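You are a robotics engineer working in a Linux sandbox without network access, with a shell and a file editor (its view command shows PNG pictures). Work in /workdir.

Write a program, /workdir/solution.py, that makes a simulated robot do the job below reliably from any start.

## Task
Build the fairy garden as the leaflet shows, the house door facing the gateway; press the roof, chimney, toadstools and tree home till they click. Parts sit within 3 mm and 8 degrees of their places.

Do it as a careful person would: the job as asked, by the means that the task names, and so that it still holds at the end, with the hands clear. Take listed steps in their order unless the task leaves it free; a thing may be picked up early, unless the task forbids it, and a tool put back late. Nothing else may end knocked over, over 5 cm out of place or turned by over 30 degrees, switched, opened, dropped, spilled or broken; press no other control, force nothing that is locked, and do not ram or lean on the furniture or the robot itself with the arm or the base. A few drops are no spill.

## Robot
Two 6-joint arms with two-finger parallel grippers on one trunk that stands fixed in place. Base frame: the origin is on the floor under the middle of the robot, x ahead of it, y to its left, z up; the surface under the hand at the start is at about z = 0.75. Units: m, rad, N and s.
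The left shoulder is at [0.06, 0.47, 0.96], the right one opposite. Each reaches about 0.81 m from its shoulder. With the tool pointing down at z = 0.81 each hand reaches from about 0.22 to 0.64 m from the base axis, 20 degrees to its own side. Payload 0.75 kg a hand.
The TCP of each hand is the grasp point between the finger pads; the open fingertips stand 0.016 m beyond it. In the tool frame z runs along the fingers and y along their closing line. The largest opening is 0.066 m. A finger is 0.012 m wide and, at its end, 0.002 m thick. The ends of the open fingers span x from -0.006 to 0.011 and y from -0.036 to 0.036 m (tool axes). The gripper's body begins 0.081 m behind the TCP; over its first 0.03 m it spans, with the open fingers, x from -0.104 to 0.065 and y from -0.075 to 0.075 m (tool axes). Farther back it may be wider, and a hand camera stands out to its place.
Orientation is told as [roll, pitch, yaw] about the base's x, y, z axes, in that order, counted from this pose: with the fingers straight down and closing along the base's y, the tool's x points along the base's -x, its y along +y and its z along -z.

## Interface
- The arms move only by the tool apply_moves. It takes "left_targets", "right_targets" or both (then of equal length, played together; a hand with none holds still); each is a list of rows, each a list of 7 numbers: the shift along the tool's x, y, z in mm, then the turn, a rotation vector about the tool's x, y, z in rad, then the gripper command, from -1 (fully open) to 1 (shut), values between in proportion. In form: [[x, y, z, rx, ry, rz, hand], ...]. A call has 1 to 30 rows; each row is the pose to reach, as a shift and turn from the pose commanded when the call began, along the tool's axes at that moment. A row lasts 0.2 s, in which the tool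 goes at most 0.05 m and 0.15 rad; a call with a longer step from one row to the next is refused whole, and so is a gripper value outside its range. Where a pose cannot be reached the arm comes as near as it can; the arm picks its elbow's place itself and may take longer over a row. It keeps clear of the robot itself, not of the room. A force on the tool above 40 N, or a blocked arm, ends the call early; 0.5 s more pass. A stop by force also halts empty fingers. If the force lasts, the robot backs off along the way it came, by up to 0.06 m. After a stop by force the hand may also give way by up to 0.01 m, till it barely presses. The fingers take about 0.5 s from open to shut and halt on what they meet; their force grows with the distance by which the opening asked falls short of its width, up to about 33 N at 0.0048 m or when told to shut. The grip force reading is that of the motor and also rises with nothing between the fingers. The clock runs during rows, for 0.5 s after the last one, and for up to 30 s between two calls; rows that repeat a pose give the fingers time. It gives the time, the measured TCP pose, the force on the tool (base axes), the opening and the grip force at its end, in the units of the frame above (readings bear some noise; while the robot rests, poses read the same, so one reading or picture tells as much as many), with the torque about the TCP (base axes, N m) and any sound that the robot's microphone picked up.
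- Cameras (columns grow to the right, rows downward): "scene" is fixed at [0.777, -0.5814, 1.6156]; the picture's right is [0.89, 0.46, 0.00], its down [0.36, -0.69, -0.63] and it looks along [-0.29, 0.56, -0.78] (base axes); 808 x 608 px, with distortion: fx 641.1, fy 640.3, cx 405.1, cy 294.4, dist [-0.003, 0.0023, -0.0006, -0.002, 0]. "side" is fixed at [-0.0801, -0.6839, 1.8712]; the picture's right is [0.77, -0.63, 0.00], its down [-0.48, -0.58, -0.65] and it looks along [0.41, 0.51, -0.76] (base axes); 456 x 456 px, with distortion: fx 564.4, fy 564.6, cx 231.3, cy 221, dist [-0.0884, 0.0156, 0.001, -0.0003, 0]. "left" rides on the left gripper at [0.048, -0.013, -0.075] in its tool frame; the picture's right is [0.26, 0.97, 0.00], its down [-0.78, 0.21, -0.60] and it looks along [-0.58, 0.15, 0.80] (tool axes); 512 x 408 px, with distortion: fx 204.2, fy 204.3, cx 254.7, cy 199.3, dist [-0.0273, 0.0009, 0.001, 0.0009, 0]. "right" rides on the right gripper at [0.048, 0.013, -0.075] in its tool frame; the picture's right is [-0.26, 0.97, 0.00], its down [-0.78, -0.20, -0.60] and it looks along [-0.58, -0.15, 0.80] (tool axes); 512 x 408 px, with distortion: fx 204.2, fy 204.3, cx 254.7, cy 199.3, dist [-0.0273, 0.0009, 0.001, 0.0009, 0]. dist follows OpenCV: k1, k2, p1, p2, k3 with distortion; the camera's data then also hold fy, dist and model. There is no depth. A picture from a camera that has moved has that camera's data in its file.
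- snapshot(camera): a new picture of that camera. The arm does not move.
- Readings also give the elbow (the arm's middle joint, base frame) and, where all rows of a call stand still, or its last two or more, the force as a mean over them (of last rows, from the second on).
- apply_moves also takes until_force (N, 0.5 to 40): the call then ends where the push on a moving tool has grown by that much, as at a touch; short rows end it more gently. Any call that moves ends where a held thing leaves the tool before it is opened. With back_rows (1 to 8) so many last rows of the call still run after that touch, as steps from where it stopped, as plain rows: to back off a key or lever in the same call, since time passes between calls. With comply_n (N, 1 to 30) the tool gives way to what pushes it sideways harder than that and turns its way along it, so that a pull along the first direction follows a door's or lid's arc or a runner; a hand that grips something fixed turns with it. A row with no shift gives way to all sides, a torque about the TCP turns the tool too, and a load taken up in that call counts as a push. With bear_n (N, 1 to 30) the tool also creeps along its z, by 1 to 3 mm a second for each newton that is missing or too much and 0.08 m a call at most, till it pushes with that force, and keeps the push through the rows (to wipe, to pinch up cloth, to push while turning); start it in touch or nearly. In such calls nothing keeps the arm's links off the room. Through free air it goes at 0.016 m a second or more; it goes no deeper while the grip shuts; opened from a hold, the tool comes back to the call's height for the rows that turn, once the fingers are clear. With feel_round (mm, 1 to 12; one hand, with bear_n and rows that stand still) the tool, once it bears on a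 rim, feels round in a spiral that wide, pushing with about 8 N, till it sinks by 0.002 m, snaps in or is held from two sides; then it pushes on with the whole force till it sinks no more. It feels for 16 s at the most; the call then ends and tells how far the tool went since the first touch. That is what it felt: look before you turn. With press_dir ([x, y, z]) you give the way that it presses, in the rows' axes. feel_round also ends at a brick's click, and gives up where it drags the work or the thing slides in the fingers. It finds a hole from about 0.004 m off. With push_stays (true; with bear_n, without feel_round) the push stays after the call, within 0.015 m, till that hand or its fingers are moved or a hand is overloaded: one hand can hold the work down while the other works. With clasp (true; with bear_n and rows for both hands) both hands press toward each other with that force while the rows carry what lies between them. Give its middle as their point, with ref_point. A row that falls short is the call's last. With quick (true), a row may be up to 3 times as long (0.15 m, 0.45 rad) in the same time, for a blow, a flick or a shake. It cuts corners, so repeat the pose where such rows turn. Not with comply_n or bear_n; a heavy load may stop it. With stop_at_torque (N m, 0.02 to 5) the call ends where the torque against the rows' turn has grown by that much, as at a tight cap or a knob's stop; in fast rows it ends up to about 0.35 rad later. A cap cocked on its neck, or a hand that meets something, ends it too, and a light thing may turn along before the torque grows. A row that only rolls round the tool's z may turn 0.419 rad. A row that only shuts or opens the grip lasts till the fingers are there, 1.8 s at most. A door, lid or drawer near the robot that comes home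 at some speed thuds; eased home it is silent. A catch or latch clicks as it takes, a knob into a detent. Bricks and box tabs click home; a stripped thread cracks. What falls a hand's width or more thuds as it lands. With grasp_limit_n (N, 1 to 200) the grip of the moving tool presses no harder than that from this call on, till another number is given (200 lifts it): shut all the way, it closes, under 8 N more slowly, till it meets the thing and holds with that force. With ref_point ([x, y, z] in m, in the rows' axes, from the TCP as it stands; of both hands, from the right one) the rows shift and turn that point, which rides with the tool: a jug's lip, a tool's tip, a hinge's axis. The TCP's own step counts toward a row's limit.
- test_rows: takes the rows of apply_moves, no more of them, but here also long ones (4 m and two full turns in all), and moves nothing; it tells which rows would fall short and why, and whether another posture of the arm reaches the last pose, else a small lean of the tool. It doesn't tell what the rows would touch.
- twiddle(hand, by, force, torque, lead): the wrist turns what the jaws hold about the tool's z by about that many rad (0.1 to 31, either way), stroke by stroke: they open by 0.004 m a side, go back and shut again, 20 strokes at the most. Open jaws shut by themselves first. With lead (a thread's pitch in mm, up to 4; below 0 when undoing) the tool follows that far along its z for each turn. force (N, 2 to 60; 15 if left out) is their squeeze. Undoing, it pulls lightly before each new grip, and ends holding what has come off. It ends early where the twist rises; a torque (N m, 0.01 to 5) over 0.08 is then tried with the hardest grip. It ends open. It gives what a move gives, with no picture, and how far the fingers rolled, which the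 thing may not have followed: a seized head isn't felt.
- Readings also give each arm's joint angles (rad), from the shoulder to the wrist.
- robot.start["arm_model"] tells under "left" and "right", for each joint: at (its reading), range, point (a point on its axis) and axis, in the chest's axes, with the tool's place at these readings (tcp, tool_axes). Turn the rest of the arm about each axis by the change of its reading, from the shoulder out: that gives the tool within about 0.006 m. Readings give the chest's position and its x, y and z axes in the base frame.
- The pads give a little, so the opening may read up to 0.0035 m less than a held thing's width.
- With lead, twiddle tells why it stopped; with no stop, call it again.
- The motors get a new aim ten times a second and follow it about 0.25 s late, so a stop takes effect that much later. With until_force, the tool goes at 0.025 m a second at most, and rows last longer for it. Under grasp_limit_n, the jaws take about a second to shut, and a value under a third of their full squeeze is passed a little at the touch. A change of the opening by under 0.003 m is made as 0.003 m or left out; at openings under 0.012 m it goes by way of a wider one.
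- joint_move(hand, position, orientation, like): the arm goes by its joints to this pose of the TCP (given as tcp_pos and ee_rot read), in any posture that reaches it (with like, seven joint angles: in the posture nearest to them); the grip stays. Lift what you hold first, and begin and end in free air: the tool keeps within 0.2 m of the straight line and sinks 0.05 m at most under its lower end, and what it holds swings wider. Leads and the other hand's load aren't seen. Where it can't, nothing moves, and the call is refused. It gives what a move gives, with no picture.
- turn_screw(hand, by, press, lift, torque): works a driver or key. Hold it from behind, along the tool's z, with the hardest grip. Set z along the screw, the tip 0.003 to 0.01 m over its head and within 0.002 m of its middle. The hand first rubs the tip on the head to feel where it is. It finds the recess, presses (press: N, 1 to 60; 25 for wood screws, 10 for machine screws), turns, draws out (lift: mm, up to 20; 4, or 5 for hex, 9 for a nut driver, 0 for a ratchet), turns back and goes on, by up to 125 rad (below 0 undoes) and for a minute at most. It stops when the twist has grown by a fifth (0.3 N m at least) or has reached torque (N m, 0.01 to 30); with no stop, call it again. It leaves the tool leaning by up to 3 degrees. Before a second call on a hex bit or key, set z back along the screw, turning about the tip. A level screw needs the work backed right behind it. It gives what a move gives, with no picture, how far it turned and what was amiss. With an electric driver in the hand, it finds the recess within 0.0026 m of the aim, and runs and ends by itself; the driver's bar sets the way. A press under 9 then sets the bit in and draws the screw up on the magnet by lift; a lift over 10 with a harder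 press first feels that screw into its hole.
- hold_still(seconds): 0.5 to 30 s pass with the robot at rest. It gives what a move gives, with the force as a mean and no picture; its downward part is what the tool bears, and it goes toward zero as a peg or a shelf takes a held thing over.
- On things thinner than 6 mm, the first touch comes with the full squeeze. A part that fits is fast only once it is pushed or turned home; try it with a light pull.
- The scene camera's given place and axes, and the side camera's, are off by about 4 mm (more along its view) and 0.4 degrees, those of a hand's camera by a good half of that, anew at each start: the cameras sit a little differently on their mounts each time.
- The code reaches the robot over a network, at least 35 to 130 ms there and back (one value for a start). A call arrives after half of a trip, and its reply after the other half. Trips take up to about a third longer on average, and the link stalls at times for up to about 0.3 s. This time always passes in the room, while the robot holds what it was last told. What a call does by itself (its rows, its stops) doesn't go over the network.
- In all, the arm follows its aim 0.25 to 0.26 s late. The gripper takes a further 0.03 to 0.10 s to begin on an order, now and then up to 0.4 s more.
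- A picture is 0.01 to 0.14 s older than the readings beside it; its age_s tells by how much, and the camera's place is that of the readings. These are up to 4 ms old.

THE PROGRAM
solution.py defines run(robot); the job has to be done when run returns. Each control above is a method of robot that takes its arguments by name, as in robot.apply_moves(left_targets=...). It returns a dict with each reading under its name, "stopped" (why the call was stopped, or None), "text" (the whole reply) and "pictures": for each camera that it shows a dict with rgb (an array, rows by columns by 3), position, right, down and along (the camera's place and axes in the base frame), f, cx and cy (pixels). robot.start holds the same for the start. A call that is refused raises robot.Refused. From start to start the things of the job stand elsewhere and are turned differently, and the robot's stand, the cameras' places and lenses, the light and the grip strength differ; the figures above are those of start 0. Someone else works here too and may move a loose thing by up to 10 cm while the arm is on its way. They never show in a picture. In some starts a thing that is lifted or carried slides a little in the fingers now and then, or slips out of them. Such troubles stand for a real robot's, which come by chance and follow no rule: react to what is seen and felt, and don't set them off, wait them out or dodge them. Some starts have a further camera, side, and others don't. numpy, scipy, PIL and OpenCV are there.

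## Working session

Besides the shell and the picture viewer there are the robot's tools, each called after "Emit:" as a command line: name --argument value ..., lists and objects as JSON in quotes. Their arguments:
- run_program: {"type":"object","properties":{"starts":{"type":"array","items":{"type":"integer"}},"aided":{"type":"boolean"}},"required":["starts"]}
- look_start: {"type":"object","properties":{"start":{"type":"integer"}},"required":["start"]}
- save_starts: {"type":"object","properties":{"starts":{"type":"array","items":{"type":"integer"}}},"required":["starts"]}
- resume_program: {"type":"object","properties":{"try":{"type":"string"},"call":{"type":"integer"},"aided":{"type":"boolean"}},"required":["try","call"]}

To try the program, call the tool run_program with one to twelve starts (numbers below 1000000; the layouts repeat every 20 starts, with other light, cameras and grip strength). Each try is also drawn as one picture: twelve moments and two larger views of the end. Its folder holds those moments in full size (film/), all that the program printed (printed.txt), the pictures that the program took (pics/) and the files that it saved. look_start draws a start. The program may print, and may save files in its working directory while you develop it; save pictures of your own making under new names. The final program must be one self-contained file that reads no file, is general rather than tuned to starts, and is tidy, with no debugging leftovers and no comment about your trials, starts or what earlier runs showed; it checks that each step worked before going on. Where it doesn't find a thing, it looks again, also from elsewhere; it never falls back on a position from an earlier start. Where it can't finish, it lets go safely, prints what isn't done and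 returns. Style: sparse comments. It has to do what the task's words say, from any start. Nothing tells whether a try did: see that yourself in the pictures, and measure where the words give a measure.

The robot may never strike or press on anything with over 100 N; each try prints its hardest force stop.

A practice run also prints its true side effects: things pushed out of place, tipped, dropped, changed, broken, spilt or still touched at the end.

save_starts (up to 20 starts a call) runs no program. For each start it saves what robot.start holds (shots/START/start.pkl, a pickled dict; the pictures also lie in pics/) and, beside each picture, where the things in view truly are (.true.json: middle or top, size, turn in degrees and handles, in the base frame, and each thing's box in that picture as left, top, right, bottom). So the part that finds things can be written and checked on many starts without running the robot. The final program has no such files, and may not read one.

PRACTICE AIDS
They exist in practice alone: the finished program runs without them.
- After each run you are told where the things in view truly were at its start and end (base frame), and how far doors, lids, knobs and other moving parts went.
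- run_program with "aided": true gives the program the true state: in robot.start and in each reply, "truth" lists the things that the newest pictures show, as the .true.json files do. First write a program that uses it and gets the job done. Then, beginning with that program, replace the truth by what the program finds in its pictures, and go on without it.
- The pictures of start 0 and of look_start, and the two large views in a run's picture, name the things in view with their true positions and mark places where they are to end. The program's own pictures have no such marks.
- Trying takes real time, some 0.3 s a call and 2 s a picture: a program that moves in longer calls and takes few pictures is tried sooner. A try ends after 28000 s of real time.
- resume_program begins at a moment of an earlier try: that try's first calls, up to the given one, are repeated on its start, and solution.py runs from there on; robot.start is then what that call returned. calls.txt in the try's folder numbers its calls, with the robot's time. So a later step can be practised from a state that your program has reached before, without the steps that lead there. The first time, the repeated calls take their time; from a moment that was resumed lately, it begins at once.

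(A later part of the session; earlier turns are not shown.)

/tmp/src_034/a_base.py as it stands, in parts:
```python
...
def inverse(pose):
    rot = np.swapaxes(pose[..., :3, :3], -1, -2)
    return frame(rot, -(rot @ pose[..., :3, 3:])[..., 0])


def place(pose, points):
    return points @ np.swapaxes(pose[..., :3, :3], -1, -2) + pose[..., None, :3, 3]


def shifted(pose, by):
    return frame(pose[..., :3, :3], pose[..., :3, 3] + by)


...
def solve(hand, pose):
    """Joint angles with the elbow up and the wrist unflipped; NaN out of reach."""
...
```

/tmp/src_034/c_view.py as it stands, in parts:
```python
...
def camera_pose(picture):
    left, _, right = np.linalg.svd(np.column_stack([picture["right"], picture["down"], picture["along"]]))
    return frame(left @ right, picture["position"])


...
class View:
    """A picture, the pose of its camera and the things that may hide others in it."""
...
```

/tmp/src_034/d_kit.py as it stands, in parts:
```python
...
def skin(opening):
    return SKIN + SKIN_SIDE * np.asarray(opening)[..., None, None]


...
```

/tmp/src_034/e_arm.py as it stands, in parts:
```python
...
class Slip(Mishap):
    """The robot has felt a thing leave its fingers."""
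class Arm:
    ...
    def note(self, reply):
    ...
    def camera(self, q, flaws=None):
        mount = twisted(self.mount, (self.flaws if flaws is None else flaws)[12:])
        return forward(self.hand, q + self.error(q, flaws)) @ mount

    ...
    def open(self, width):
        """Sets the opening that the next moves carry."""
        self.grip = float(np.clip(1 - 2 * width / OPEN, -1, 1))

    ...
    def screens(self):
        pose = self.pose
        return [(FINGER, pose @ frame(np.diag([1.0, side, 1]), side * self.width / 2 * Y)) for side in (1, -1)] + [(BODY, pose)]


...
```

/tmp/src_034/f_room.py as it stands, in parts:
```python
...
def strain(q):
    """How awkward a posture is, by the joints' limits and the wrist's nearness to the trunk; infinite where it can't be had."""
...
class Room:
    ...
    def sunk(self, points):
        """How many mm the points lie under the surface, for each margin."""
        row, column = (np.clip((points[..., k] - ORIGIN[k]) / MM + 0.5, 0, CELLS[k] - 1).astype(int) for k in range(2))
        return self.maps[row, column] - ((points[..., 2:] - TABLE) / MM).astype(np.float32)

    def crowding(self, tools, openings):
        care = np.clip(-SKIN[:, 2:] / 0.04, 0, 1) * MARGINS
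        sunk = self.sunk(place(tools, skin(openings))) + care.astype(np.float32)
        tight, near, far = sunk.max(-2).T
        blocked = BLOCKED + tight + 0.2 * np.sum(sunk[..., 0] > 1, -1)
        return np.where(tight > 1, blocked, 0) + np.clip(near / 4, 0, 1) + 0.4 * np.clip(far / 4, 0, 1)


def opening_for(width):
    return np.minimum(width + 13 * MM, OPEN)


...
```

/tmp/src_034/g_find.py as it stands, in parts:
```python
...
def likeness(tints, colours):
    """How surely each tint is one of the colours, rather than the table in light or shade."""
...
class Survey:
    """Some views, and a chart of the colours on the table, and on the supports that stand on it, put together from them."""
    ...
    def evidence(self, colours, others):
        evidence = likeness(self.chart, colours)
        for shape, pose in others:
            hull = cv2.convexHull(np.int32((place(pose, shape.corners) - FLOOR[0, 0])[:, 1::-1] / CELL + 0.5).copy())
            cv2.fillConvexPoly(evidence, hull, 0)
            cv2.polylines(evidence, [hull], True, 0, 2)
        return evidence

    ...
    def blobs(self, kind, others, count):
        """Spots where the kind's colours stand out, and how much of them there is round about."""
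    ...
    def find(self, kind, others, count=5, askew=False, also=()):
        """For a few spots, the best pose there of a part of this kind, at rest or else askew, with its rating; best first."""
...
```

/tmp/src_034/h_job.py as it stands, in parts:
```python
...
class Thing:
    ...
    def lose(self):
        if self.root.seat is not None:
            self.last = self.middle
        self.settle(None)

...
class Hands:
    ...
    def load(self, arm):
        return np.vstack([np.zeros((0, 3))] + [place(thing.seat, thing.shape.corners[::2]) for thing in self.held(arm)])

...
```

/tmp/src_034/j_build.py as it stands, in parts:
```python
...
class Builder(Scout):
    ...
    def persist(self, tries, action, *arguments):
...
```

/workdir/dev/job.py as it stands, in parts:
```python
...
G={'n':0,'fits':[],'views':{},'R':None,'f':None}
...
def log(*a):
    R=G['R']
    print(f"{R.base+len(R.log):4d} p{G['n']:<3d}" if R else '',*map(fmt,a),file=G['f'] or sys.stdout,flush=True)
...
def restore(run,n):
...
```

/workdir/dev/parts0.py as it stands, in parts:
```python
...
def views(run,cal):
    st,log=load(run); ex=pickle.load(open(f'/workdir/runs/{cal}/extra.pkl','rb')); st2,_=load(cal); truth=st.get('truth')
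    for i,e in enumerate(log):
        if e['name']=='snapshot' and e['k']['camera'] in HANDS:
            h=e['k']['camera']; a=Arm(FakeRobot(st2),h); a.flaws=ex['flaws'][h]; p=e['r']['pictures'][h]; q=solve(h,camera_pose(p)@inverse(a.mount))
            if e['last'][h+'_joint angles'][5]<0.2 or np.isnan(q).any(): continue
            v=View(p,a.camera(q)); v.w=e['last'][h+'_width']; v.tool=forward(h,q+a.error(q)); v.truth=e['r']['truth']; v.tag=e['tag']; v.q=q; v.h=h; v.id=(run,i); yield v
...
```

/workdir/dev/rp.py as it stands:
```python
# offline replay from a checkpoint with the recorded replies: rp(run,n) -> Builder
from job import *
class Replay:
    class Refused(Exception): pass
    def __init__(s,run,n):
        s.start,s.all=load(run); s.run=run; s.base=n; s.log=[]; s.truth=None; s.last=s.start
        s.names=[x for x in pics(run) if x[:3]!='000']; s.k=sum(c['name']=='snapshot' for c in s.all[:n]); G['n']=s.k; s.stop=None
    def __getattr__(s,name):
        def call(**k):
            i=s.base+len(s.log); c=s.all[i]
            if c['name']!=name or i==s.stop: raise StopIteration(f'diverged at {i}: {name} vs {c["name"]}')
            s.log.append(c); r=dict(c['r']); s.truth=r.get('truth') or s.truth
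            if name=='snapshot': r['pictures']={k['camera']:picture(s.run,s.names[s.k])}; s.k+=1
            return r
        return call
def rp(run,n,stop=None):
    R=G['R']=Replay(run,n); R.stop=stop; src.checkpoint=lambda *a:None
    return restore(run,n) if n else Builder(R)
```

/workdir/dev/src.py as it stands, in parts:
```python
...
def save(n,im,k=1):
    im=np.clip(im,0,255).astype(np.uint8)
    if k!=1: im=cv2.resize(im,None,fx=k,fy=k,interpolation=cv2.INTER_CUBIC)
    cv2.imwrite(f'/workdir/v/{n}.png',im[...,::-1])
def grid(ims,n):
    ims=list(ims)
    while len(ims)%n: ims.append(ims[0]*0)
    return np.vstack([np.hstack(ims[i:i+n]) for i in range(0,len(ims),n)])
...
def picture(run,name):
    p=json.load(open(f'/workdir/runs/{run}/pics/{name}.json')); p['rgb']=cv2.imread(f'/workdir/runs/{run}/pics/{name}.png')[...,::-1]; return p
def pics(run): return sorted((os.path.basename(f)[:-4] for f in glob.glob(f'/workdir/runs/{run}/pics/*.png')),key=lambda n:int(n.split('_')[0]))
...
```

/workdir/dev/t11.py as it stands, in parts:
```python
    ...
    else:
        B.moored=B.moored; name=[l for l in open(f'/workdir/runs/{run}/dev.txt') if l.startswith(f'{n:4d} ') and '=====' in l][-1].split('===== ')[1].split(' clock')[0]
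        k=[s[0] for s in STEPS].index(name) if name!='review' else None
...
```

View /workdir/v/a.png

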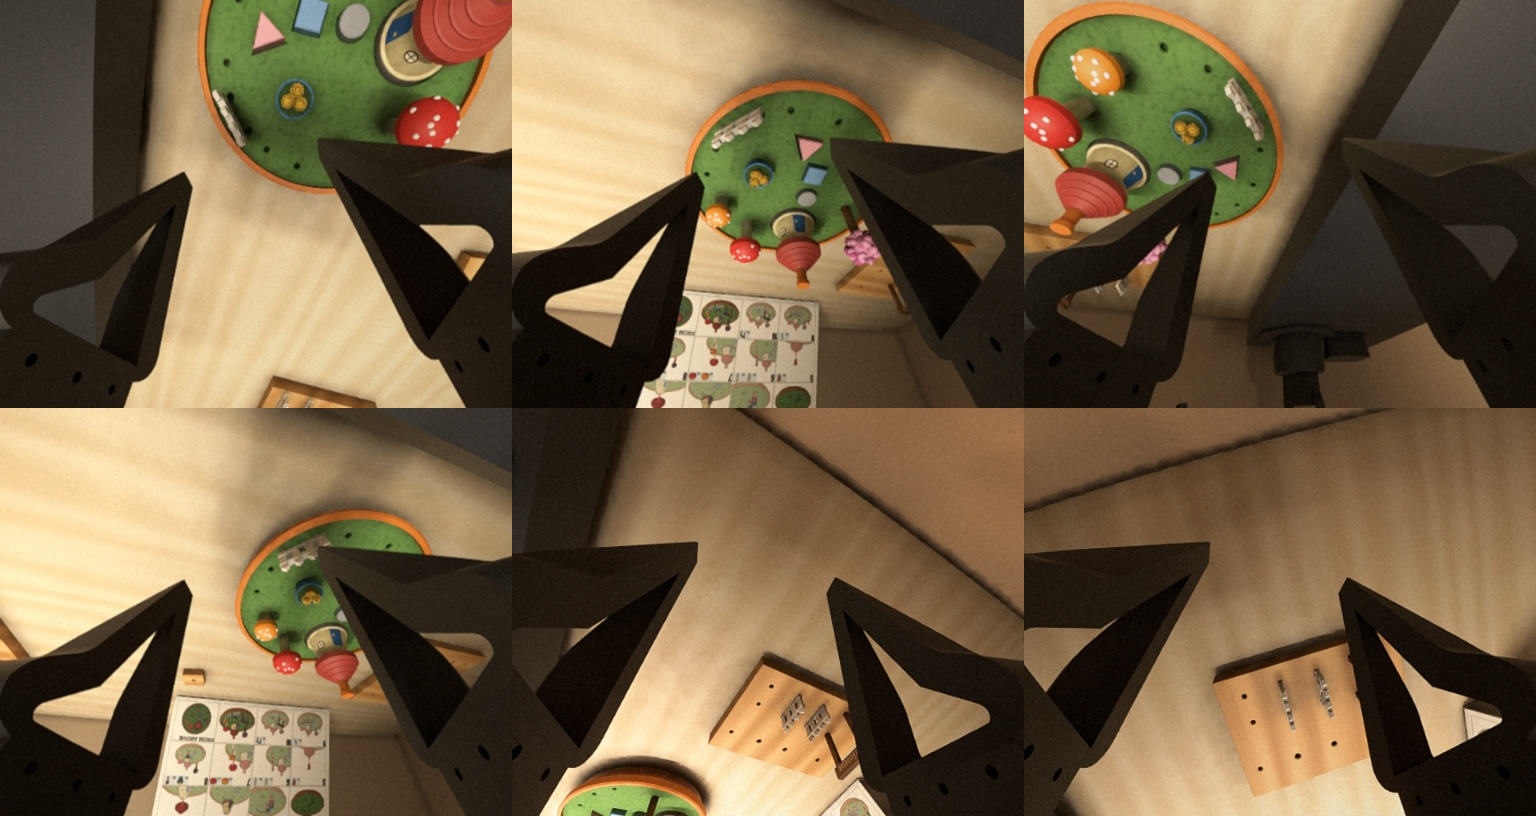

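```bash
cd /workdir; cat src/g_find.py
```

```text
# ---------------------------------------------------------------- finding things

CELL = 0.0025
FLOOR = box(np.arange(0.2, 0.86, CELL), np.arange(-0.62, 0.6, CELL), [TABLE]).reshape(264, -1, 3)
CHROMA = np.array([[1 / 3, 1 / 3, 1 / 3], [1, -1, 0], [0, -1, 1]], np.float32)


def shifts(reach, step):
    span = np.arange(-reach, reach + step / 2, step)
    return box(span, span, [0])


def yawed(spot, rest, step, full=2 * np.pi):
    return frame(about(Z, np.arange(0, full - 1e-6, step)), spot) @ rest


def table_points(view):
    """The points at the table's height that every fourth row and column of the picture show."""
    size = view.image[2::4, 2::4].shape[:2]
    return view.ground(np.argwhere(np.ones(size))[:, ::-1] * 4 + 1.5, TABLE).reshape(*size, 3)


def covered(view, screens, margin=0):
    points = table_points(view)
    hidden = screened(view.eye, points.reshape(-1, 3), screens).reshape(points.shape[:2])
    return cv2.dilate(np.uint8(hidden), np.ones((2 * margin + 1,) * 2)) > 0


def bare(view, others):
    """Where, in every fourth row and column of the picture, nothing known hides the table."""
    points = table_points(view)
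    return (np.all((points >= FLOOR[0, 0] - 0.01) & (points <= FLOOR[-1, -1] + 0.01), -1)
            & ~covered(view, view.screens, 2) & ~covered(view, others))


def without_print(view, others):
    """A view that is blind to the leaflet, whose pictures and margins look like parts."""
    for screen in (screen for screen in others if screen[0] is LEAFLET):
        view = copy(view)
        view.blind = cv2.resize(np.float32(covered(view, [screen], 2)), view.image.shape[1::-1]) > 0.5
    return view


def tinted(view, clear):
    """Each pixel's colour relative to the bare table round it."""
    logs = np.log(cv2.GaussianBlur(view.image, (0, 0), 0.7) + 6) @ CHROMA.T
    coarse = logs[2::4, 2::4]
    table = np.median(coarse[clear], 0) if clear.any() else coarse.mean((0, 1))
    for sigma in (20, 12, 7):
        weight = (clear * np.exp(-0.5 * norm((coarse - table) / (0.04 * sigma, 0.07, 0.1)) ** 2))[..., None]
        sums = cv2.GaussianBlur(np.dstack([coarse * weight, weight]).astype(np.float32), (0, 0), sigma)
        table = (sums[..., :3] + 0.01 * table) / (sums[..., 3:] + 0.01)
    return logs - cv2.resize(table.astype(np.float32), logs.shape[1::-1])


def likeness(tints, colours):
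    """How surely each tint is one of the colours, rather than the table in light or shade."""
    def near(colour, scatter):
        return np.exp(-0.5 * np.sum(((tints - np.float32(colour)) / np.float32(scatter)) ** 2, -1))

    own = sum(near(colour, np.array([0.4, 0.07, 0.09]) + 0.2 * norm(np.array(colour[1:]))) for colour in colours)
    return own / (own + 0.15 + 12 * near((0, 0, 0), (0.1, 0.03, 0.04)) + 3 * near((-0.4, 0.03, -0.05), (0.3, 0.05, 0.07)))


def disc(radius):
    kernel = cv2.getStructuringElement(cv2.MORPH_ELLIPSE, (2 * round(radius / CELL) + 1,) * 2)
    return kernel / kernel.sum()


def peaks(score, count, apart):
    score, found = score.copy(), []
    while len(found) < count and score.max() > 0.06:
        found.append(np.unravel_index(score.argmax(), score.shape))
        score[norm(FLOOR - FLOOR[found[-1]]) < apart] = 0
    return found


def sharpness(view, points):
    """About how many pixels a millimetre of the table spans there."""
    sight = view.eye - points
    return sight[..., 2] / norm(sight) ** 2 * view.focal[0] * MM


def unglared(view, pixels):
    return np.interp(view.read(cv2.blur(view.image[..., 1], (15, 15)), pixels), (225, 252), (1, 0.45))


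def scan(shape, poses, views, others, moves, paints=None):
    """Each pose's best shift by the edges, and by the paint that lies inside the outline but not outside; best first."""
    found = []
    for pose in poses:
        score = np.zeros(len(moves))
        for k, view in enumerate(views):
            pixels, normals, flow, _, outer = view.outline(shape, pose, others, 130)
            pixels = pixels + np.moveaxis(flow[..., :3] @ moves.T, 2, 0)
            score += view.match(pixels, normals) / len(views)
            for depth in (-3.5, -1.5, 1.5, 3.5) if paints else ():
                seen = view.read(paints[k], pixels[:, outer] + depth * normals[outer])
                score -= np.sign(depth) * seen.sum(1) / max(outer.sum(), 15) / (4 * len(views))
        found.append((score.max(), shifted(pose, moves[score.argmax()])))
    return sorted(found, key=lambda option: -option[0])


class Survey:
    """Some views, and a chart of the colours on the table, and on the supports that stand on it, put together from them."""

    def __init__(self, views, others=(), height=0.01, supports=()):
        self.views = [without_print(view, others) for view in views]
        self.tints, self.floor, total, weights = {}, FLOOR, 0, 1e-4
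        if supports:
            tops = Room([place(pose, shape.solids[0]) for shape, pose in supports]).sunk(FLOOR)
            self.floor = FLOOR + tops[..., :1] * MM * Z
        for view in self.views:
            clear = bare(view, others)
            self.tints[view] = tinted(view, clear & bare(view, supports) if supports else clear)
            pixels = view.project(self.floor + height * Z)
            clear = view.read(cv2.resize(np.float32(clear), view.image.shape[1::-1]) > 0.5, pixels)
            weight = (sharpness(view, FLOOR) * unglared(view, pixels)) ** 4 * view.inside(pixels) * clear
            total, weights = total + view.read(self.tints[view], pixels) * weight[..., None], weights + weight
        self.chart = (total / weights[..., None]).astype(np.float32)

    def best(self, spot, radius, others, count=1):
        """The views that show the spot best."""
        points = spot + lathe((radius, 0.005), (radius / 2, 0.02), sides=8)

        def worth(view):
            pixels = view.project(points)
            shown = (view.inside(pixels) & ~screened(view.eye, points, view.screens)) * (1 - 0.5 * screened(view.eye, points, others))
            return shown.mean() ** 3 * sharpness(view, spot) * unglared(view, pixels).mean()

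        return sorted(self.views, key=worth, reverse=True)[:count]

    def evidence(self, colours, others):
        evidence = likeness(self.chart, colours)
        for shape, pose in others:
            hull = cv2.convexHull(np.int32((place(pose, shape.corners) - FLOOR[0, 0])[:, 1::-1] / CELL + 0.5).copy())
            cv2.fillConvexPoly(evidence, hull, 0)
            cv2.polylines(evidence, [hull], True, 0, 2)
        return evidence

    def rectangles(self, colours, size, others, count, askew=np.pi / 2):
        """Poses of the rectangles of this size that the colours fill best."""
        evidence, yaws, scores = np.minimum(self.evidence(colours, others), 0.3), np.arange(-askew, askew, 0.05), []
        cells = shifts(CELL * 98, CELL).reshape(197, 197, 3)
        for rot in about(Z, yaws):
            beyond = (np.abs(cells @ rot)[..., :2] - np.array(size) / 2).max(-1)
            inner, ring = beyond < 0, np.abs(beyond - 0.022) < 0.01
            scores.append(cv2.filter2D(evidence, -1, inner / inner.sum() - ring / ring.sum()))
        return [frame(about(Z, yaws[np.argmax(scores, 0)[cell]]), FLOOR[cell]) for cell in peaks(np.max(scores, 0), count, 0.05)]

    def clutter(self, others):
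        """Boxes round the large things that aren't part of the kit."""
        mask = np.uint8(self.evidence([WOOD, GLOSSY_WOOD, BROWN, GREY, PINK], others) > 0.5)
        for operation, radius in ((cv2.MORPH_CLOSE, 0.012), (cv2.MORPH_OPEN, 0.042), (cv2.MORPH_DILATE, 0.006)):
            mask = cv2.morphologyEx(mask, operation, np.uint8(disc(radius) > 0))
        outlines = (cv2.boxPoints(cv2.minAreaRect(contour))[:, ::-1] * CELL + FLOOR[0, 0, :2]
                    for contour in cv2.findContours(mask, cv2.RETR_EXTERNAL, cv2.CHAIN_APPROX_NONE)[0])
        return [Shape([np.vstack([level(outline / MM, 0), level(outline / MM, 110)])]) for outline in outlines]

    def rate(self, kind, pose, view, others, reach):
        """The pose fitted to one view, and how well it explains it; what is hidden there counts for little."""
        shape, paints = kind.shape, [likeness(self.tints[view], kind.colours)]
        basis = spread((0.002, 0.002, 0.001), (0.02, 0.02, 0.1 if kind.period(pose) else 0), shape.middle @ pose[:3, :3].T)
        fit = track(shape, scan(shape, [pose], [view], others, shifts(reach, 0.002), paints)[0][1], basis, [view], others)
        score = scan(shape, [fit.pose], [view], others, shifts(0.001, 0.001), paints)[0][0]
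        shown = min(1, fit.count / max(1, len(shape.outline(place(inverse(pose), view.eye)[0], 2 / view.focal[0], shape.detail)[0])))
        return fit.pose, shown * (score + fit.score) + (1 - shown) * 0.5

    def blobs(self, kind, others, count):
        """Spots where the kind's colours stand out, and how much of them there is round about."""
        thick, reach = np.sort(np.ptp(kind.shape.corners, axis=0))[1] / 2, kind.shape.radius + 0.008
        evidence = self.evidence(kind.colours, others)
        inner, near, far = (cv2.filter2D(evidence, -1, disc(radius)) for radius in (thick, reach, reach + 0.012))
        share = (reach / (reach + 0.012)) ** 2
        around = (far - share * near) / (1 - share)
        score = (inner - 1.5 * around) * (FLOOR[..., 1] > -0.52)
        return [(self.floor[cell], around[cell]) for cell in peaks(score, count, max(0.025, 1.2 * thick))]

    def find(self, kind, others, count=5, askew=False, also=()):
        """For a few spots, the best pose there of a part of this kind, at rest or else askew, with its rating; best first."""
        shape, found = kind.shape, []
        step, moves = min(0.26, 0.006 / shape.radius), shifts(min(shape.radius * 0.7, 0.03), 0.002)
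        for spot, around in self.blobs(kind, others, count) + [(self.floor[norm(FLOOR - spot) == norm(FLOOR - spot).min()][0], 0)
                                                               for spot in also]:
            views, options = self.best(spot, shape.radius, others, 2 + askew), []
            paints = [likeness(self.tints[views[0]], kind.colours)]
            first, *scans = (scan(shape, yawed(spot, rest, step, kind.period(rest) or step), views[:1], others, moves, paints)
                             for rest in kind.rests + (kind.postures if askew else []))
            for _, pose in first[:3] + sorted((each[0] for each in scans), key=lambda option: -option[0])[:6]:
                if askew:
                    pose = seek(shape, pose, spread(4 * MM, 0.13, pose[:3, :3] @ shape.middle), views, others).pose
                rated = [self.rate(kind, pose, view, others, 0.008 * (view is not views[0] or askew)) for view in views]
                pose = pose if askew else rated[0][0]
                sunk = max((other.depth(place(inverse(at) @ pose, shape.corners)).max() for other, at in others), default=0)
                upset = abs(pose[2, 2] - kind.rests[0][2, 2]) > 0.5 and not askew
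                rating = np.average([rating for _, rating in rated], weights=(2, 1, 1)[:len(rated)])
                options.append((rating - np.clip(sunk / MM - 5, 0, 10) / 10 - 0.2 * upset - max(around - 0.05, 0), pose))
            found.append(max(options, key=lambda option: option[0]))
        return sorted(found, key=lambda option: -option[0])


def find_saucer(views, garden):
    """Fits the garden to the round patch of green: the fit, and the view in which it was made."""
    survey = Survey(views, height=LAWN * MM)
    for cell in peaks(cv2.filter2D(likeness(survey.chart, [GRASS]), -1, disc(0.12)) * (FLOOR[..., 0] < 0.72), 1, 0):
        view, = survey.best(FLOOR[cell], 0.1, ())
        found = scan(garden, yawed(FLOOR[cell], np.eye(4), 0.07), [view], (), shifts(0.03, 0.003))
        basis = spread((0.004, 0.004, 0.006), (0.04, 0.04, 0.03), LAWN * MM * Z)
        return max((seek(garden, pose, basis, [view]) for _, pose in found[:5]), key=lambda fit: fit.score), view
    return None, None


def find_rack(survey, shape, others):
    fits = []
    for pose in survey.rectangles([WOOD, GLOSSY_WOOD, BROWN], (0.23, 0.17), others, 4):
        views = survey.best(pose[:3, 3], 0.1, others, 2)
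        poses = pose @ frame(about(Z, np.add.outer((0, np.pi), np.arange(-0.06, 0.07, 0.03)).ravel()))
        pose = scan(shape, poses, views, others, shifts(0.014, 0.002))[0][1]
        fits.append(seek(shape, pose, spread((0.002, 0.002, 0.001), (0, 0, 0.02)), views, others))
    return max(fits, key=lambda fit: fit.score, default=None)


def find_leaflet(survey, others):
    """Fits the leaflet to the strip of paper along its foot."""
    fits = []
    for pose in survey.rectangles([GREY, CREAM], (0.02, 0.42), others, 4, 0.6):
        views = survey.best(pose[:3, 3] + 0.1 * (X + Z), 0.12, others, 3)
        poses = pose @ frame(about(Z, np.arange(-0.04, 0.05, 0.02)), -0.015 * X)
        pose = scan(LEAFLET, poses, views, others, shifts(0.03, 0.003) * (0.4, 1, 1))[0][1]
        fits.append(seek(LEAFLET, pose, spread((0.002, 0.003, 0), (0, 0, 0.01)), views, others))
    return max(fits, key=lambda fit: fit.score, default=None)
```

```bash
cd /workdir/dev; export OMP_NUM_THREADS=1; grep "=====" ../runs/034_start109/dev.txt | tail -3; cat > t12.py <<'E'
from rp import *
run='034_start109'; n=[int(l[:4]) for l in open(f'/workdir/runs/{run}/dev.txt') if '===== fence 1' in l][0]
s,L=load(run); G['R']=object(); B=restore(run,n); G['R']=None
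names=[x for x in pics(run) if x[:3]!='000']; views=[]
for k in (179,180,181,182):
    p=picture(run,names[k-1]); a=B.arms[names[k-1][4:].split('.')[0]]; a.q=solve(a.hand,camera_pose(p)@inverse(a.mount)); a.width=OPEN; a.bias*=0
    views.append(View(p,a.camera(a.q),a.screens()[:2]+[PLATE]))
part=B.named['fence 1']; part.lose()
others = B.others(part, B.saucer, B.rack)
S=Survey(views, others, supports=[(t.shape,t.pose) for t in (B.saucer,B.rack)])
ev=S.evidence(part.kind.colours,others); gr=likeness(S.chart,[GRASS])
ims=[np.uint8(np.dstack([e]*3)[:120,150:330]*255) for e in (ev,gr)]+[np.uint8(np.clip(128+S.chart[:120,150:330]*150,0,255))]
save('a',grid([cv2.resize(i,None,fx=3,fy=3,interpolation=0) for i in ims],3))
print(S.blobs(part.kind,others,4))
print(S.chart[30:35,217:223].reshape(-1,3).round(2))
for r,p in S.find(part.kind,others,4,True,[np.array([.2727,-.0618,.75])]): print(r,place(p,part.shape.middle),p[2,2])
E
python t12.py
```

```text
 796 p164 ===== tree clock 1186.10 cpu 135
 884 p176 ===== fence 1 clock 1336.50 cpu 159
1140 p281 ===== fence 2 clock 1849.60 cpu 208
[]
[[-1.05 -0.24 -0.4 ]
 [-0.76 -0.28 -0.26]
 [-0.56 -0.18 -0.19]
 [-0.34 -0.07 -0.03]
 [-0.35 -0.02  0.03]
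 [-0.38 -0.02  0.04]
 [-0.77 -0.25 -0.24]
 [-0.65 -0.19 -0.19]
 [-0.31 -0.06  0.01]
 [-0.31 -0.01  0.02]
 [-0.4  -0.01 -0.  ]
 [-0.4  -0.03  0.02]
 [-0.6  -0.13 -0.13]
 [-0.36 -0.06  0.02]
 [-0.29 -0.03  0.07]
 [-0.38 -0.01  0.01]
 [-0.4  -0.03 -0.  ]
 [-0.61 -0.08 -0.09]
 [-0.3  -0.03  0.03]
 [-0.23 -0.03  0.07]
 [-0.38 -0.02  0.06]
 [-0.43 -0.04  0.02]
 [-0.52 -0.07 -0.05]
 [-0.59 -0.13 -0.12]
 [-0.28 -0.02  0.03]
 [-0.42 -0.02  0.04]
 [-0.52 -0.05  0.03]
 [-0.71 -0.08 -0.08]
 [-0.66 -0.13 -0.14]
 [-0.67 -0.15 -0.14]]
1.4482033104868035 [[ 0.27 -0.06  0.8 ]] 0.9996989024747297
```

View /workdir/v/a.png

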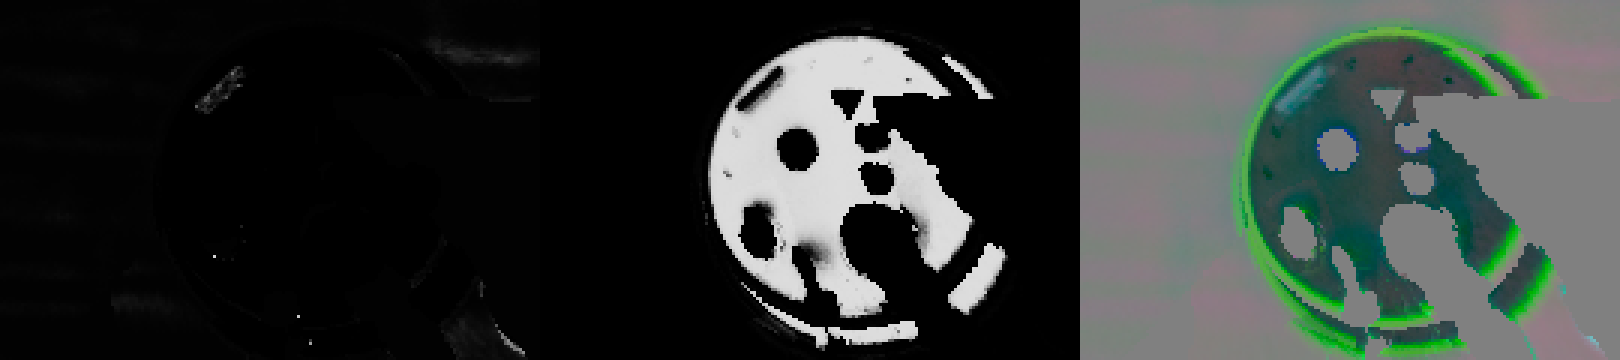

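```bash
cd /workdir/dev; export OMP_NUM_THREADS=1; grep "=====" ../runs/034_start110/dev.txt | tail -5; cat > t12.py <<'E'
from rp import *
run='034_start110'; n=[int(l[:4]) for l in open(f'/workdir/runs/{run}/dev.txt') if '===== fence 2' in l][0]
B=rp(run,n,1150)
from drops import chancy
old=Builder.berth
def berth(self,part,poses,turns=None):
    r=old(self,part,poses,turns)
    if np.ndim(poses)==2:
        tools=shifted(poses@part.kind.turns,2*MM*Z)@inverse(part.seat); a=part.base
        room=self.room()
        for t in tools:
            pts=place(t,skin(opening_for(a.width))); s=room.sunk(pts)[:,0]+np.clip(-SKIN[:,2]/0.04,0,1); k=s.argmax()
            print('berth',r[1],strain(solve(a.hand,t)),t[2,1:3],room.crowding(t[None],np.array([opening_for(a.width)])),(s>1).sum(),s.max(),SKIN[k]/MM,pts[k])
    return r
Builder.berth=berth
src.log=lambda *a:None
f=Arm.follow
def follow(self,path,**k):
    R=G['R']
    if R.base+len(R.log)==995:
        R.log+=R.all[995:998]; self.note(R.log[-1]['r']); raise Slip('x')
    return f(self,path,**k)
Arm.follow=follow
st=[s for s in STEPS if s[0]=='fence 2'][0]
try: B.persist(4,B.install,B.named[st[0]],B.saucer,st[3],st[4]*MM)
except StopIteration as e: print(e)
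E
python t12.py; grep -B3 " meet " ../runs/03[1-4]*/dev.txt | cut -c9-170
```

```text
 942 p194 ===== fence 1 clock 1459.00 cpu 186
 980 p202 ===== fence 2 clock 1511.30 cpu 189
1160 p227 ===== fence 3 clock 1775.20 cpu 229
1198 p235 ===== gateway clock 1825.80 cpu 231
1236 p243 ===== review clock 1874.00 cpu 234
berth 0.07705884933566891 0.010996898377500083 [ 0.   -0.97] [0.] 0 -12.673637390136719 [ 8.5  0.3 15. ] [ 0.33 -0.05  0.79]
berth 0.07705884933566891 inf [ 0.   -0.97] [0.] 0 -12.673637390136719 [ 8.5  0.3 15. ] [ 0.33 -0.07  0.79]
berth inf inf [ 0.   -0.57] [136.18] 73 100.18199920654297 [-119.  -28.  -90.] [0.4  0.09 0.76]
berth inf inf [ 0.   -0.57] [0.4] 0 -4.818000793457031 [-119.  -28.  -90.] [ 0.26 -0.2   0.76]
berth inf inf [ 0.   -0.56] [136.79] 73 100.78964233398438 [-119.  -28.  -90.] [0.4  0.09 0.76]
berth inf inf [ 0.   -0.56] [0.4] 0 -4.210360527038574 [-119.  -28.  -90.] [ 0.26 -0.2   0.76]
berth inf inf [ 0.   -0.57] [136.85] 73 100.85256958007812 [-119.  -28.  -90.] [0.4  0.09 0.76]
berth inf inf [ 0.   -0.57] [0.4] 0 -4.147432804107666 [-119.  -28.  -90.] [ 0.26 -0.2   0.76]
berth 2.2360896706340405 inf [ 0.   -0.57] [135.11] 71 99.5097885131836 [-119.  -28.  -90.] [0.4  0.09 0.76]
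berth 2.2360896706340405 1.0981965351788794 [ 0.   -0.57] [0.4] 0 -5.490209102630615 [-119.  -28.  -90.] [ 0.26 -0.2   0.76]
diverged at 1150: apply_moves vs apply_moves
031_start66/dev.txt- 109 p29  pick flower pot right tilt 1.38 off [0.9 -0.1 2.3 -1.9 2.3 5.8] width 28.00 32.00
031_start66/dev.txt- 116 p29  put flower pot [0.4 0.9 -2.8 -0.4 2.0 2.7] [-2.0 -1.4 2.4]
031_start66/dev.txt- 133 p30  rim left 0.03 6.70 [0.8 -0.2 2.5 -4.9 -3.0 -6.1]
031_start66/dev.txt: 134 p30     # left hand out of reach, approached as far as the arm can row 13 (row 13: the arm would meet the robot's body; short by 0.006 m 

031_start75/dev.txt-  76 p20  pick tree left tilt 5.72 off [0.4 -0.6 2.1 -1.4 1.3 0.8] width 10.80 12.00
031_start75/dev.txt-  82 p20  put tree [-0.0 0.7 -0.9 -3.6 0.2 5.0] [-1.8 1.1 15.7]
031_start75/dev.txt-  98 p21  rim left 0.06 6.60 [1.3 -0.9 3.8 -4.7 -15.2 -8.8]
031_start75/dev.txt:  99 p21     # left hand out of reach, approached as far as the arm can row 14 (row 14: the arm would meet the robot's body; short by 0.004 m 

031_start77/dev.txt- 508 p102   at [0.0 0.0] [-0.1 0.1 1.6 -6.3 -8.8 10.2] | true-est [0.2 -0.2 0.1] yaw -45 tilt 0 z 32.0
031_start77/dev.txt- 511 p102   in [0.0 0.1 2.9 -6.6 -11.2 9.3] [-0.8 1.1 1.8]
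031_start77/dev.txt- 512 p102   press 8 1.59 [-0.2 1.7 12.1] False
031_start77/dev.txt: 513 p102    # left hand out of reach, approached as far as the arm can row 2 (row 2: the arm would meet the robot's body; short by 0.004 m an

032_start79/dev.txt- 165 p31  pick orange cap right tilt 5.39 off [0.1 -0.4 1.7 0.2 3.6 -0.2] width 29.00 29.60
032_start79/dev.txt- 171 p31  put orange cap [0.7 1.4 1.1 7.3 -5.1 1.2] [-3.6 -2.3 12.2]
032_start79/dev.txt- 188 p32  rim left 0.02 6.10 [1.0 -1.2 1.4 -7.0 -2.3 -2.1]
032_start79/dev.txt: 189 p32     # left hand out of reach, approached as far as the arm can row 16 (row 16: the arm would meet the robot's body; short by 0.005 m 

032_start84/dev.txt-  76 p20  pick chimney left tilt 14.49 off [0.1 2.4 0.6 2.7 8.3 -2.3] width 13.40 14.80
032_start84/dev.txt-  83 p20  put chimney [0.1 1.1 0.3 0.8 -0.2 -3.3] [-1.3 2.1 19.0]
032_start84/dev.txt- 100 p21  rim left 0.15 5.90 [-0.2 -1.5 1.7 -2.8 2.9 -8.7]
032_start84/dev.txt: 101 p21     # left hand out of reach, approached as far as the arm can row 15 (row 15: the arm would meet the robot's body; short by 0.005 m 

032_start85/dev.txt-  63 p23  pick tall stalk right tilt 5.39 off [1.6 -0.3 2.3 -3.2 7.0 2.9] width 13.40 14.80
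032_start85/dev.txt-  71 p23  put tall stalk [-0.6 0.1 -1.0 -3.0 4.4 -5.7] [-6.7 -1.0 5.0]
032_start85/dev.txt-  87 p24  rim left 0.02 6.40 [1.0 1.5 1.4 -3.6 5.4 5.0]
032_start85/dev.txt:  88 p24     # left hand out of reach, approached as far as the arm can row 16 (row 16: the arm would meet the robot's body; short by 0.004 m 

032_start86/dev.txt-  92 p28  pick flower pot right tilt 1.53 off [1.4 0.1 4.1 -5.4 0.8 -1.6] width 27.70 32.00
032_start86/dev.txt-  99 p28  put flower pot [1.1 0.6 -1.4 7.5 -9.8 3.5] [1.1 0.6 1.7]
032_start86/dev.txt- 114 p29  rim left 0.03 6.60 [0.2 -0.4 1.7 -5.4 -1.7 -0.4]
032_start86/dev.txt: 115 p29     # left hand out of reach, approached as far as the arm can row 13 (row 13: the arm would meet the robot's body; short by 0.004 m 

032_start88/dev.txt- 107 p25  pick tall stalk left tilt 9.86 off [0.2 2.8 0.1 1.9 6.4 -14.3] width 13.40 14.80
032_start88/dev.txt- 113 p25  put tall stalk [-0.6 0.5 0.1 -0.1 2.0 -0.0] [-3.8 1.4 13.0]
032_start88/dev.txt- 128 p26  rim left 0.00 7.00 [-0.3 -0.6 -0.1 3.0 -6.0 -8.7]
032_start88/dev.txt: 129 p26     # left hand out of reach, approached as far as the arm can row 16 (row 16: the arm would meet the robot's body; short by 0.004 m 

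033_start106/dev.txt-  80 p22  pick flower pot right tilt 1.46 off [-2.7 0.2 -0.5 1.5 -6.0 2.3] width 30.00 32.00
033_start106/dev.txt-  87 p22  put flower pot [-2.8 -0.9 -3.5 -1.8 4.9 2.6] [-5.7 -3.3 4.0]
033_start106/dev.txt- 104 p23  rim left 0.03 7.00 [0.4 0.0 1.3 5.1 6.2 -0.8]
033_start106/dev.txt: 105 p23     # left hand out of reach, approached as far as the arm can row 13 (row 13: the arm would meet the robot's body; short by 0.007 m

033_start96/dev.txt- 244 p56    passing right 1.35 [530.0 -21.9 927.2]
033_start96/dev.txt- 246 p57    aim 0.91 [-0.8 0.2 -0.4]
033_start96/dev.txt- 257 p57  pick red cap right tilt 0.31 off [0.4 -0.3 0.7 2.9 0.1 -4.8] width 39.10 40.00
033_start96/dev.txt: 262 p59    meet 0.87 103 [-0.8 -1.6 1.5 1.9 5.4 -7.6]

033_start96/dev.txt- 302 p65    passing left 0.24 [568.9 -15.8 922.9]
033_start96/dev.txt- 304 p66    aim 0.83 [0.6 -0.3 -0.5]
033_start96/dev.txt- 315 p66  pick red cap left tilt 25.48 off [-0.8 0.7 -0.5 -3.6 -0.6 0.5] width 39.10 40.00
033_start96/dev.txt: 320 p68    meet 0.90 82 [1.9 -0.9 -0.8 0.3 -2.9 1.0]

034_start109/dev.txt-  92 p22  MISHAP the saucer isn't where it was
034_start109/dev.txt- 118 p32  bay [518.5 92.8 750.0] [360.0 20.0 750.0] 3.03 []
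034_start109/dev.txt- 132 p33  rim left 0.00 6.10 [0.8 0.8 1.4 6.9 -2.0 0.0]
034_start109/dev.txt: 133 p33     # left hand out of reach, approached as far as the arm can row 14 (row 14: the arm would meet the robot's body; short by 0.005 m

034_start110/dev.txt- 771 p165   passing right 0.36 [296.8 -221.6 917.3]
034_start110/dev.txt- 773 p166   aim 0.85 [0.6 1.0 -1.0]
034_start110/dev.txt- 784 p166 pick orange cap right tilt 19.96 off [-1.0 -0.4 3.4 -4.1 9.6 8.7] width 29.00 29.60
034_start110/dev.txt: 789 p168   meet 0.82 68 [-0.1 2.8 -0.2 5.1 17.0 -6.3]

034_start112/dev.txt-  97 p25  pick red cap left tilt 0.35 off [-1.4 -0.3 -1.3 2.1 -7.5 -1.3] width 38.60 40.00
034_start112/dev.txt- 104 p25  put red cap [1.7 -1.1 0.0 8.1 -7.4 -6.2] [-1.4 1.4 4.8]
034_start112/dev.txt- 120 p26  rim left 0.08 7.10 [0.9 -0.9 0.9 2.4 -2.0 -2.0]
034_start112/dev.txt: 121 p26     # left hand out of reach, approached as far as the arm can row 16 (row 16: the arm would meet the robot's body; short by 0.004 m

034_start114/dev.txt-  78 p21  pick square stone right tilt 3.11 off [1.7 -0.5 3.6 -4.2 2.4 -1.9] width 20.90 22.00
034_start114/dev.txt-  84 p21  put square stone [0.4 1.1 2.5 -5.8 -5.7 15.5] [-5.3 -1.3 12.9]
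034_start114/dev.txt- 100 p22  rim left 0.03 6.10 [0.3 0.4 1.4 -3.5 0.8 8.4]
034_start114/dev.txt: 101 p22     # left hand out of reach, approached as far as the arm can row 15 (row 15: the arm would meet the robot's body; short by 0.004 m

034_start114/dev.txt- 994 p205 pick gateway left tilt 4.11 off [-0.1 -0.9 2.2 4.4 -5.9 0.9] width 56.80 57.80
034_start114/dev.txt- 998 p206   regain 0.39 1.82 1.27 1.82 1.74 [13.4 -0.1 24.1 26.5 724.1 -10.7]
034_start114/dev.txt- 998 p206   risk right 208.66 18 False
034_start114/dev.txt:1000 p207   meet 0.87 129 [5.6 10.4 -5.4 20.2 73.0 65.1]

034_start114/dev.txt-1059 p213   aim 0.79 [-0.4 -0.3 -1.2]
034_start114/dev.txt-1067 p213 STOP stopped in row 1 (left hand): the held thing left the tool; the commanded pose is now the measured one
034_start114/dev.txt-1068 p213 pick gateway left tilt 0.67 off [0.9 -1.1 0.2 1.0 -4.5 -2.2] width 56.80 57.80
034_start114/dev.txt:1073 p215   meet 0.83 188 [1.6 1.4 3.1 14.1 -14.3 -10.4]

034_start115/dev.txt-  76 p20  pick tree left tilt 6.89 off [0.9 0.2 3.0 -7.4 2.4 -2.1] width 10.90 12.00
034_start115/dev.txt-  82 p20  put tree [1.6 -1.2 0.6 2.0 1.7 -5.6] [-2.1 3.0 15.4]
034_start115/dev.txt-  97 p21  rim left 0.06 6.50 [0.8 -0.8 2.1 -5.7 -7.7 -3.0]
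034_start115/dev.txt:  98 p21     # left hand out of reach, approached as far as the arm can row 14 (row 14: the arm would meet the robot's body; short by 0.004 m

034_start116/dev.txt- 158 p38  pick short stalk left tilt 5.16 off [0.4 -0.4 -1.1 -2.2 4.9 2.2] width 13.40 14.80
034_start116/dev.txt- 164 p38  put short stalk [-1.5 0.6 -1.2 0.6 3.0 2.5] [-0.9 2.0 7.4]
034_start116/dev.txt- 180 p39  rim left 0.12 6.20 [0.8 -0.1 1.5 -1.7 1.7 3.6]
034_start116/dev.txt: 181 p39     # left hand out of reach, approached as far as the arm can row 19 (row 19: the arm would meet the robot's body; short by 0.003 m

034_start116/dev.txt- 999 p220 pick fence 3 left tilt 6.18 off [-1.3 -1.9 2.0 7.5 -10.1 4.3] width 48.80 48.60
034_start116/dev.txt-1000 p220   risk left 20.00 21 False
034_start116/dev.txt-1002 p221   risk right 2.92 17 False
034_start116/dev.txt:1004 p222   meet 0.75 145 [-0.0 -1.2 -0.3 30.4 27.4 -22.1]

034_start117/dev.txt- 731 p145   in [0.1 0.1 1.8 -8.4 7.6 12.1] [-0.7 3.7 1.8]
034_start117/dev.txt- 732 p145   press 8 1.01 [-0.3 3.6 12.5] 0
034_start117/dev.txt- 733 p145   press 11 1.08 [1.2 3.1 15.2] 0
034_start117/dev.txt: 734 p145    # left hand out of reach, approached as far as the arm can row 2 (row 2: the arm would meet the robot's body; short by 0.007 m a

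034_start118/dev.txt- 108 p24  pick tall stalk left tilt 5.24 off [0.3 0.3 0.8 0.5 5.8 -3.0] width 13.50 14.80
034_start118/dev.txt- 114 p24  put tall stalk [0.1 -0.1 -0.3 -3.7 -4.4 3.2] [-1.7 1.2 9.3]
034_start118/dev.txt- 130 p25  rim left 0.03 7.00 [-0.5 0.5 1.2 7.3 3.1 -6.1]
034_start118/dev.txt: 131 p25     # left hand out of reach, approached as far as the arm can row 13 (row 13: the arm would meet the robot's body; short by 0.01 m 
034_start118/dev.txt- 134 p25  MISHAP a move fell short
034_start118/dev.txt- 160 p35  bay [419.1 15.1 750.0] [360.0 20.0 750.0] 3.03 []
034_start118/dev.txt- 174 p36  rim left 0.00 6.00 [0.7 0.3 1.1 -1.6 -4.9 4.8]
034_start118/dev.txt: 175 p36     # left hand out of reach, approached as far as the arm can row 5 (row 5: the arm would meet the robot's body; short by 0.006 m a

034_start119/dev.txt- 183 p40  pick orange cap right tilt 0.51 off [0.9 0.3 1.5 -2.2 7.8 3.1] width 28.80 29.60
034_start119/dev.txt- 189 p40  put orange cap [-0.9 0.6 0.3 -0.0 -3.2 6.5] [-3.1 -3.6 14.4]
034_start119/dev.txt- 206 p41  rim left 0.02 6.20 [1.5 -0.1 1.3 0.4 -3.0 8.2]
034_start119/dev.txt: 207 p41     # left hand out of reach, approached as far as the arm can row 16 (row 16: the arm would meet the robot's body; short by 0.004 m
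```

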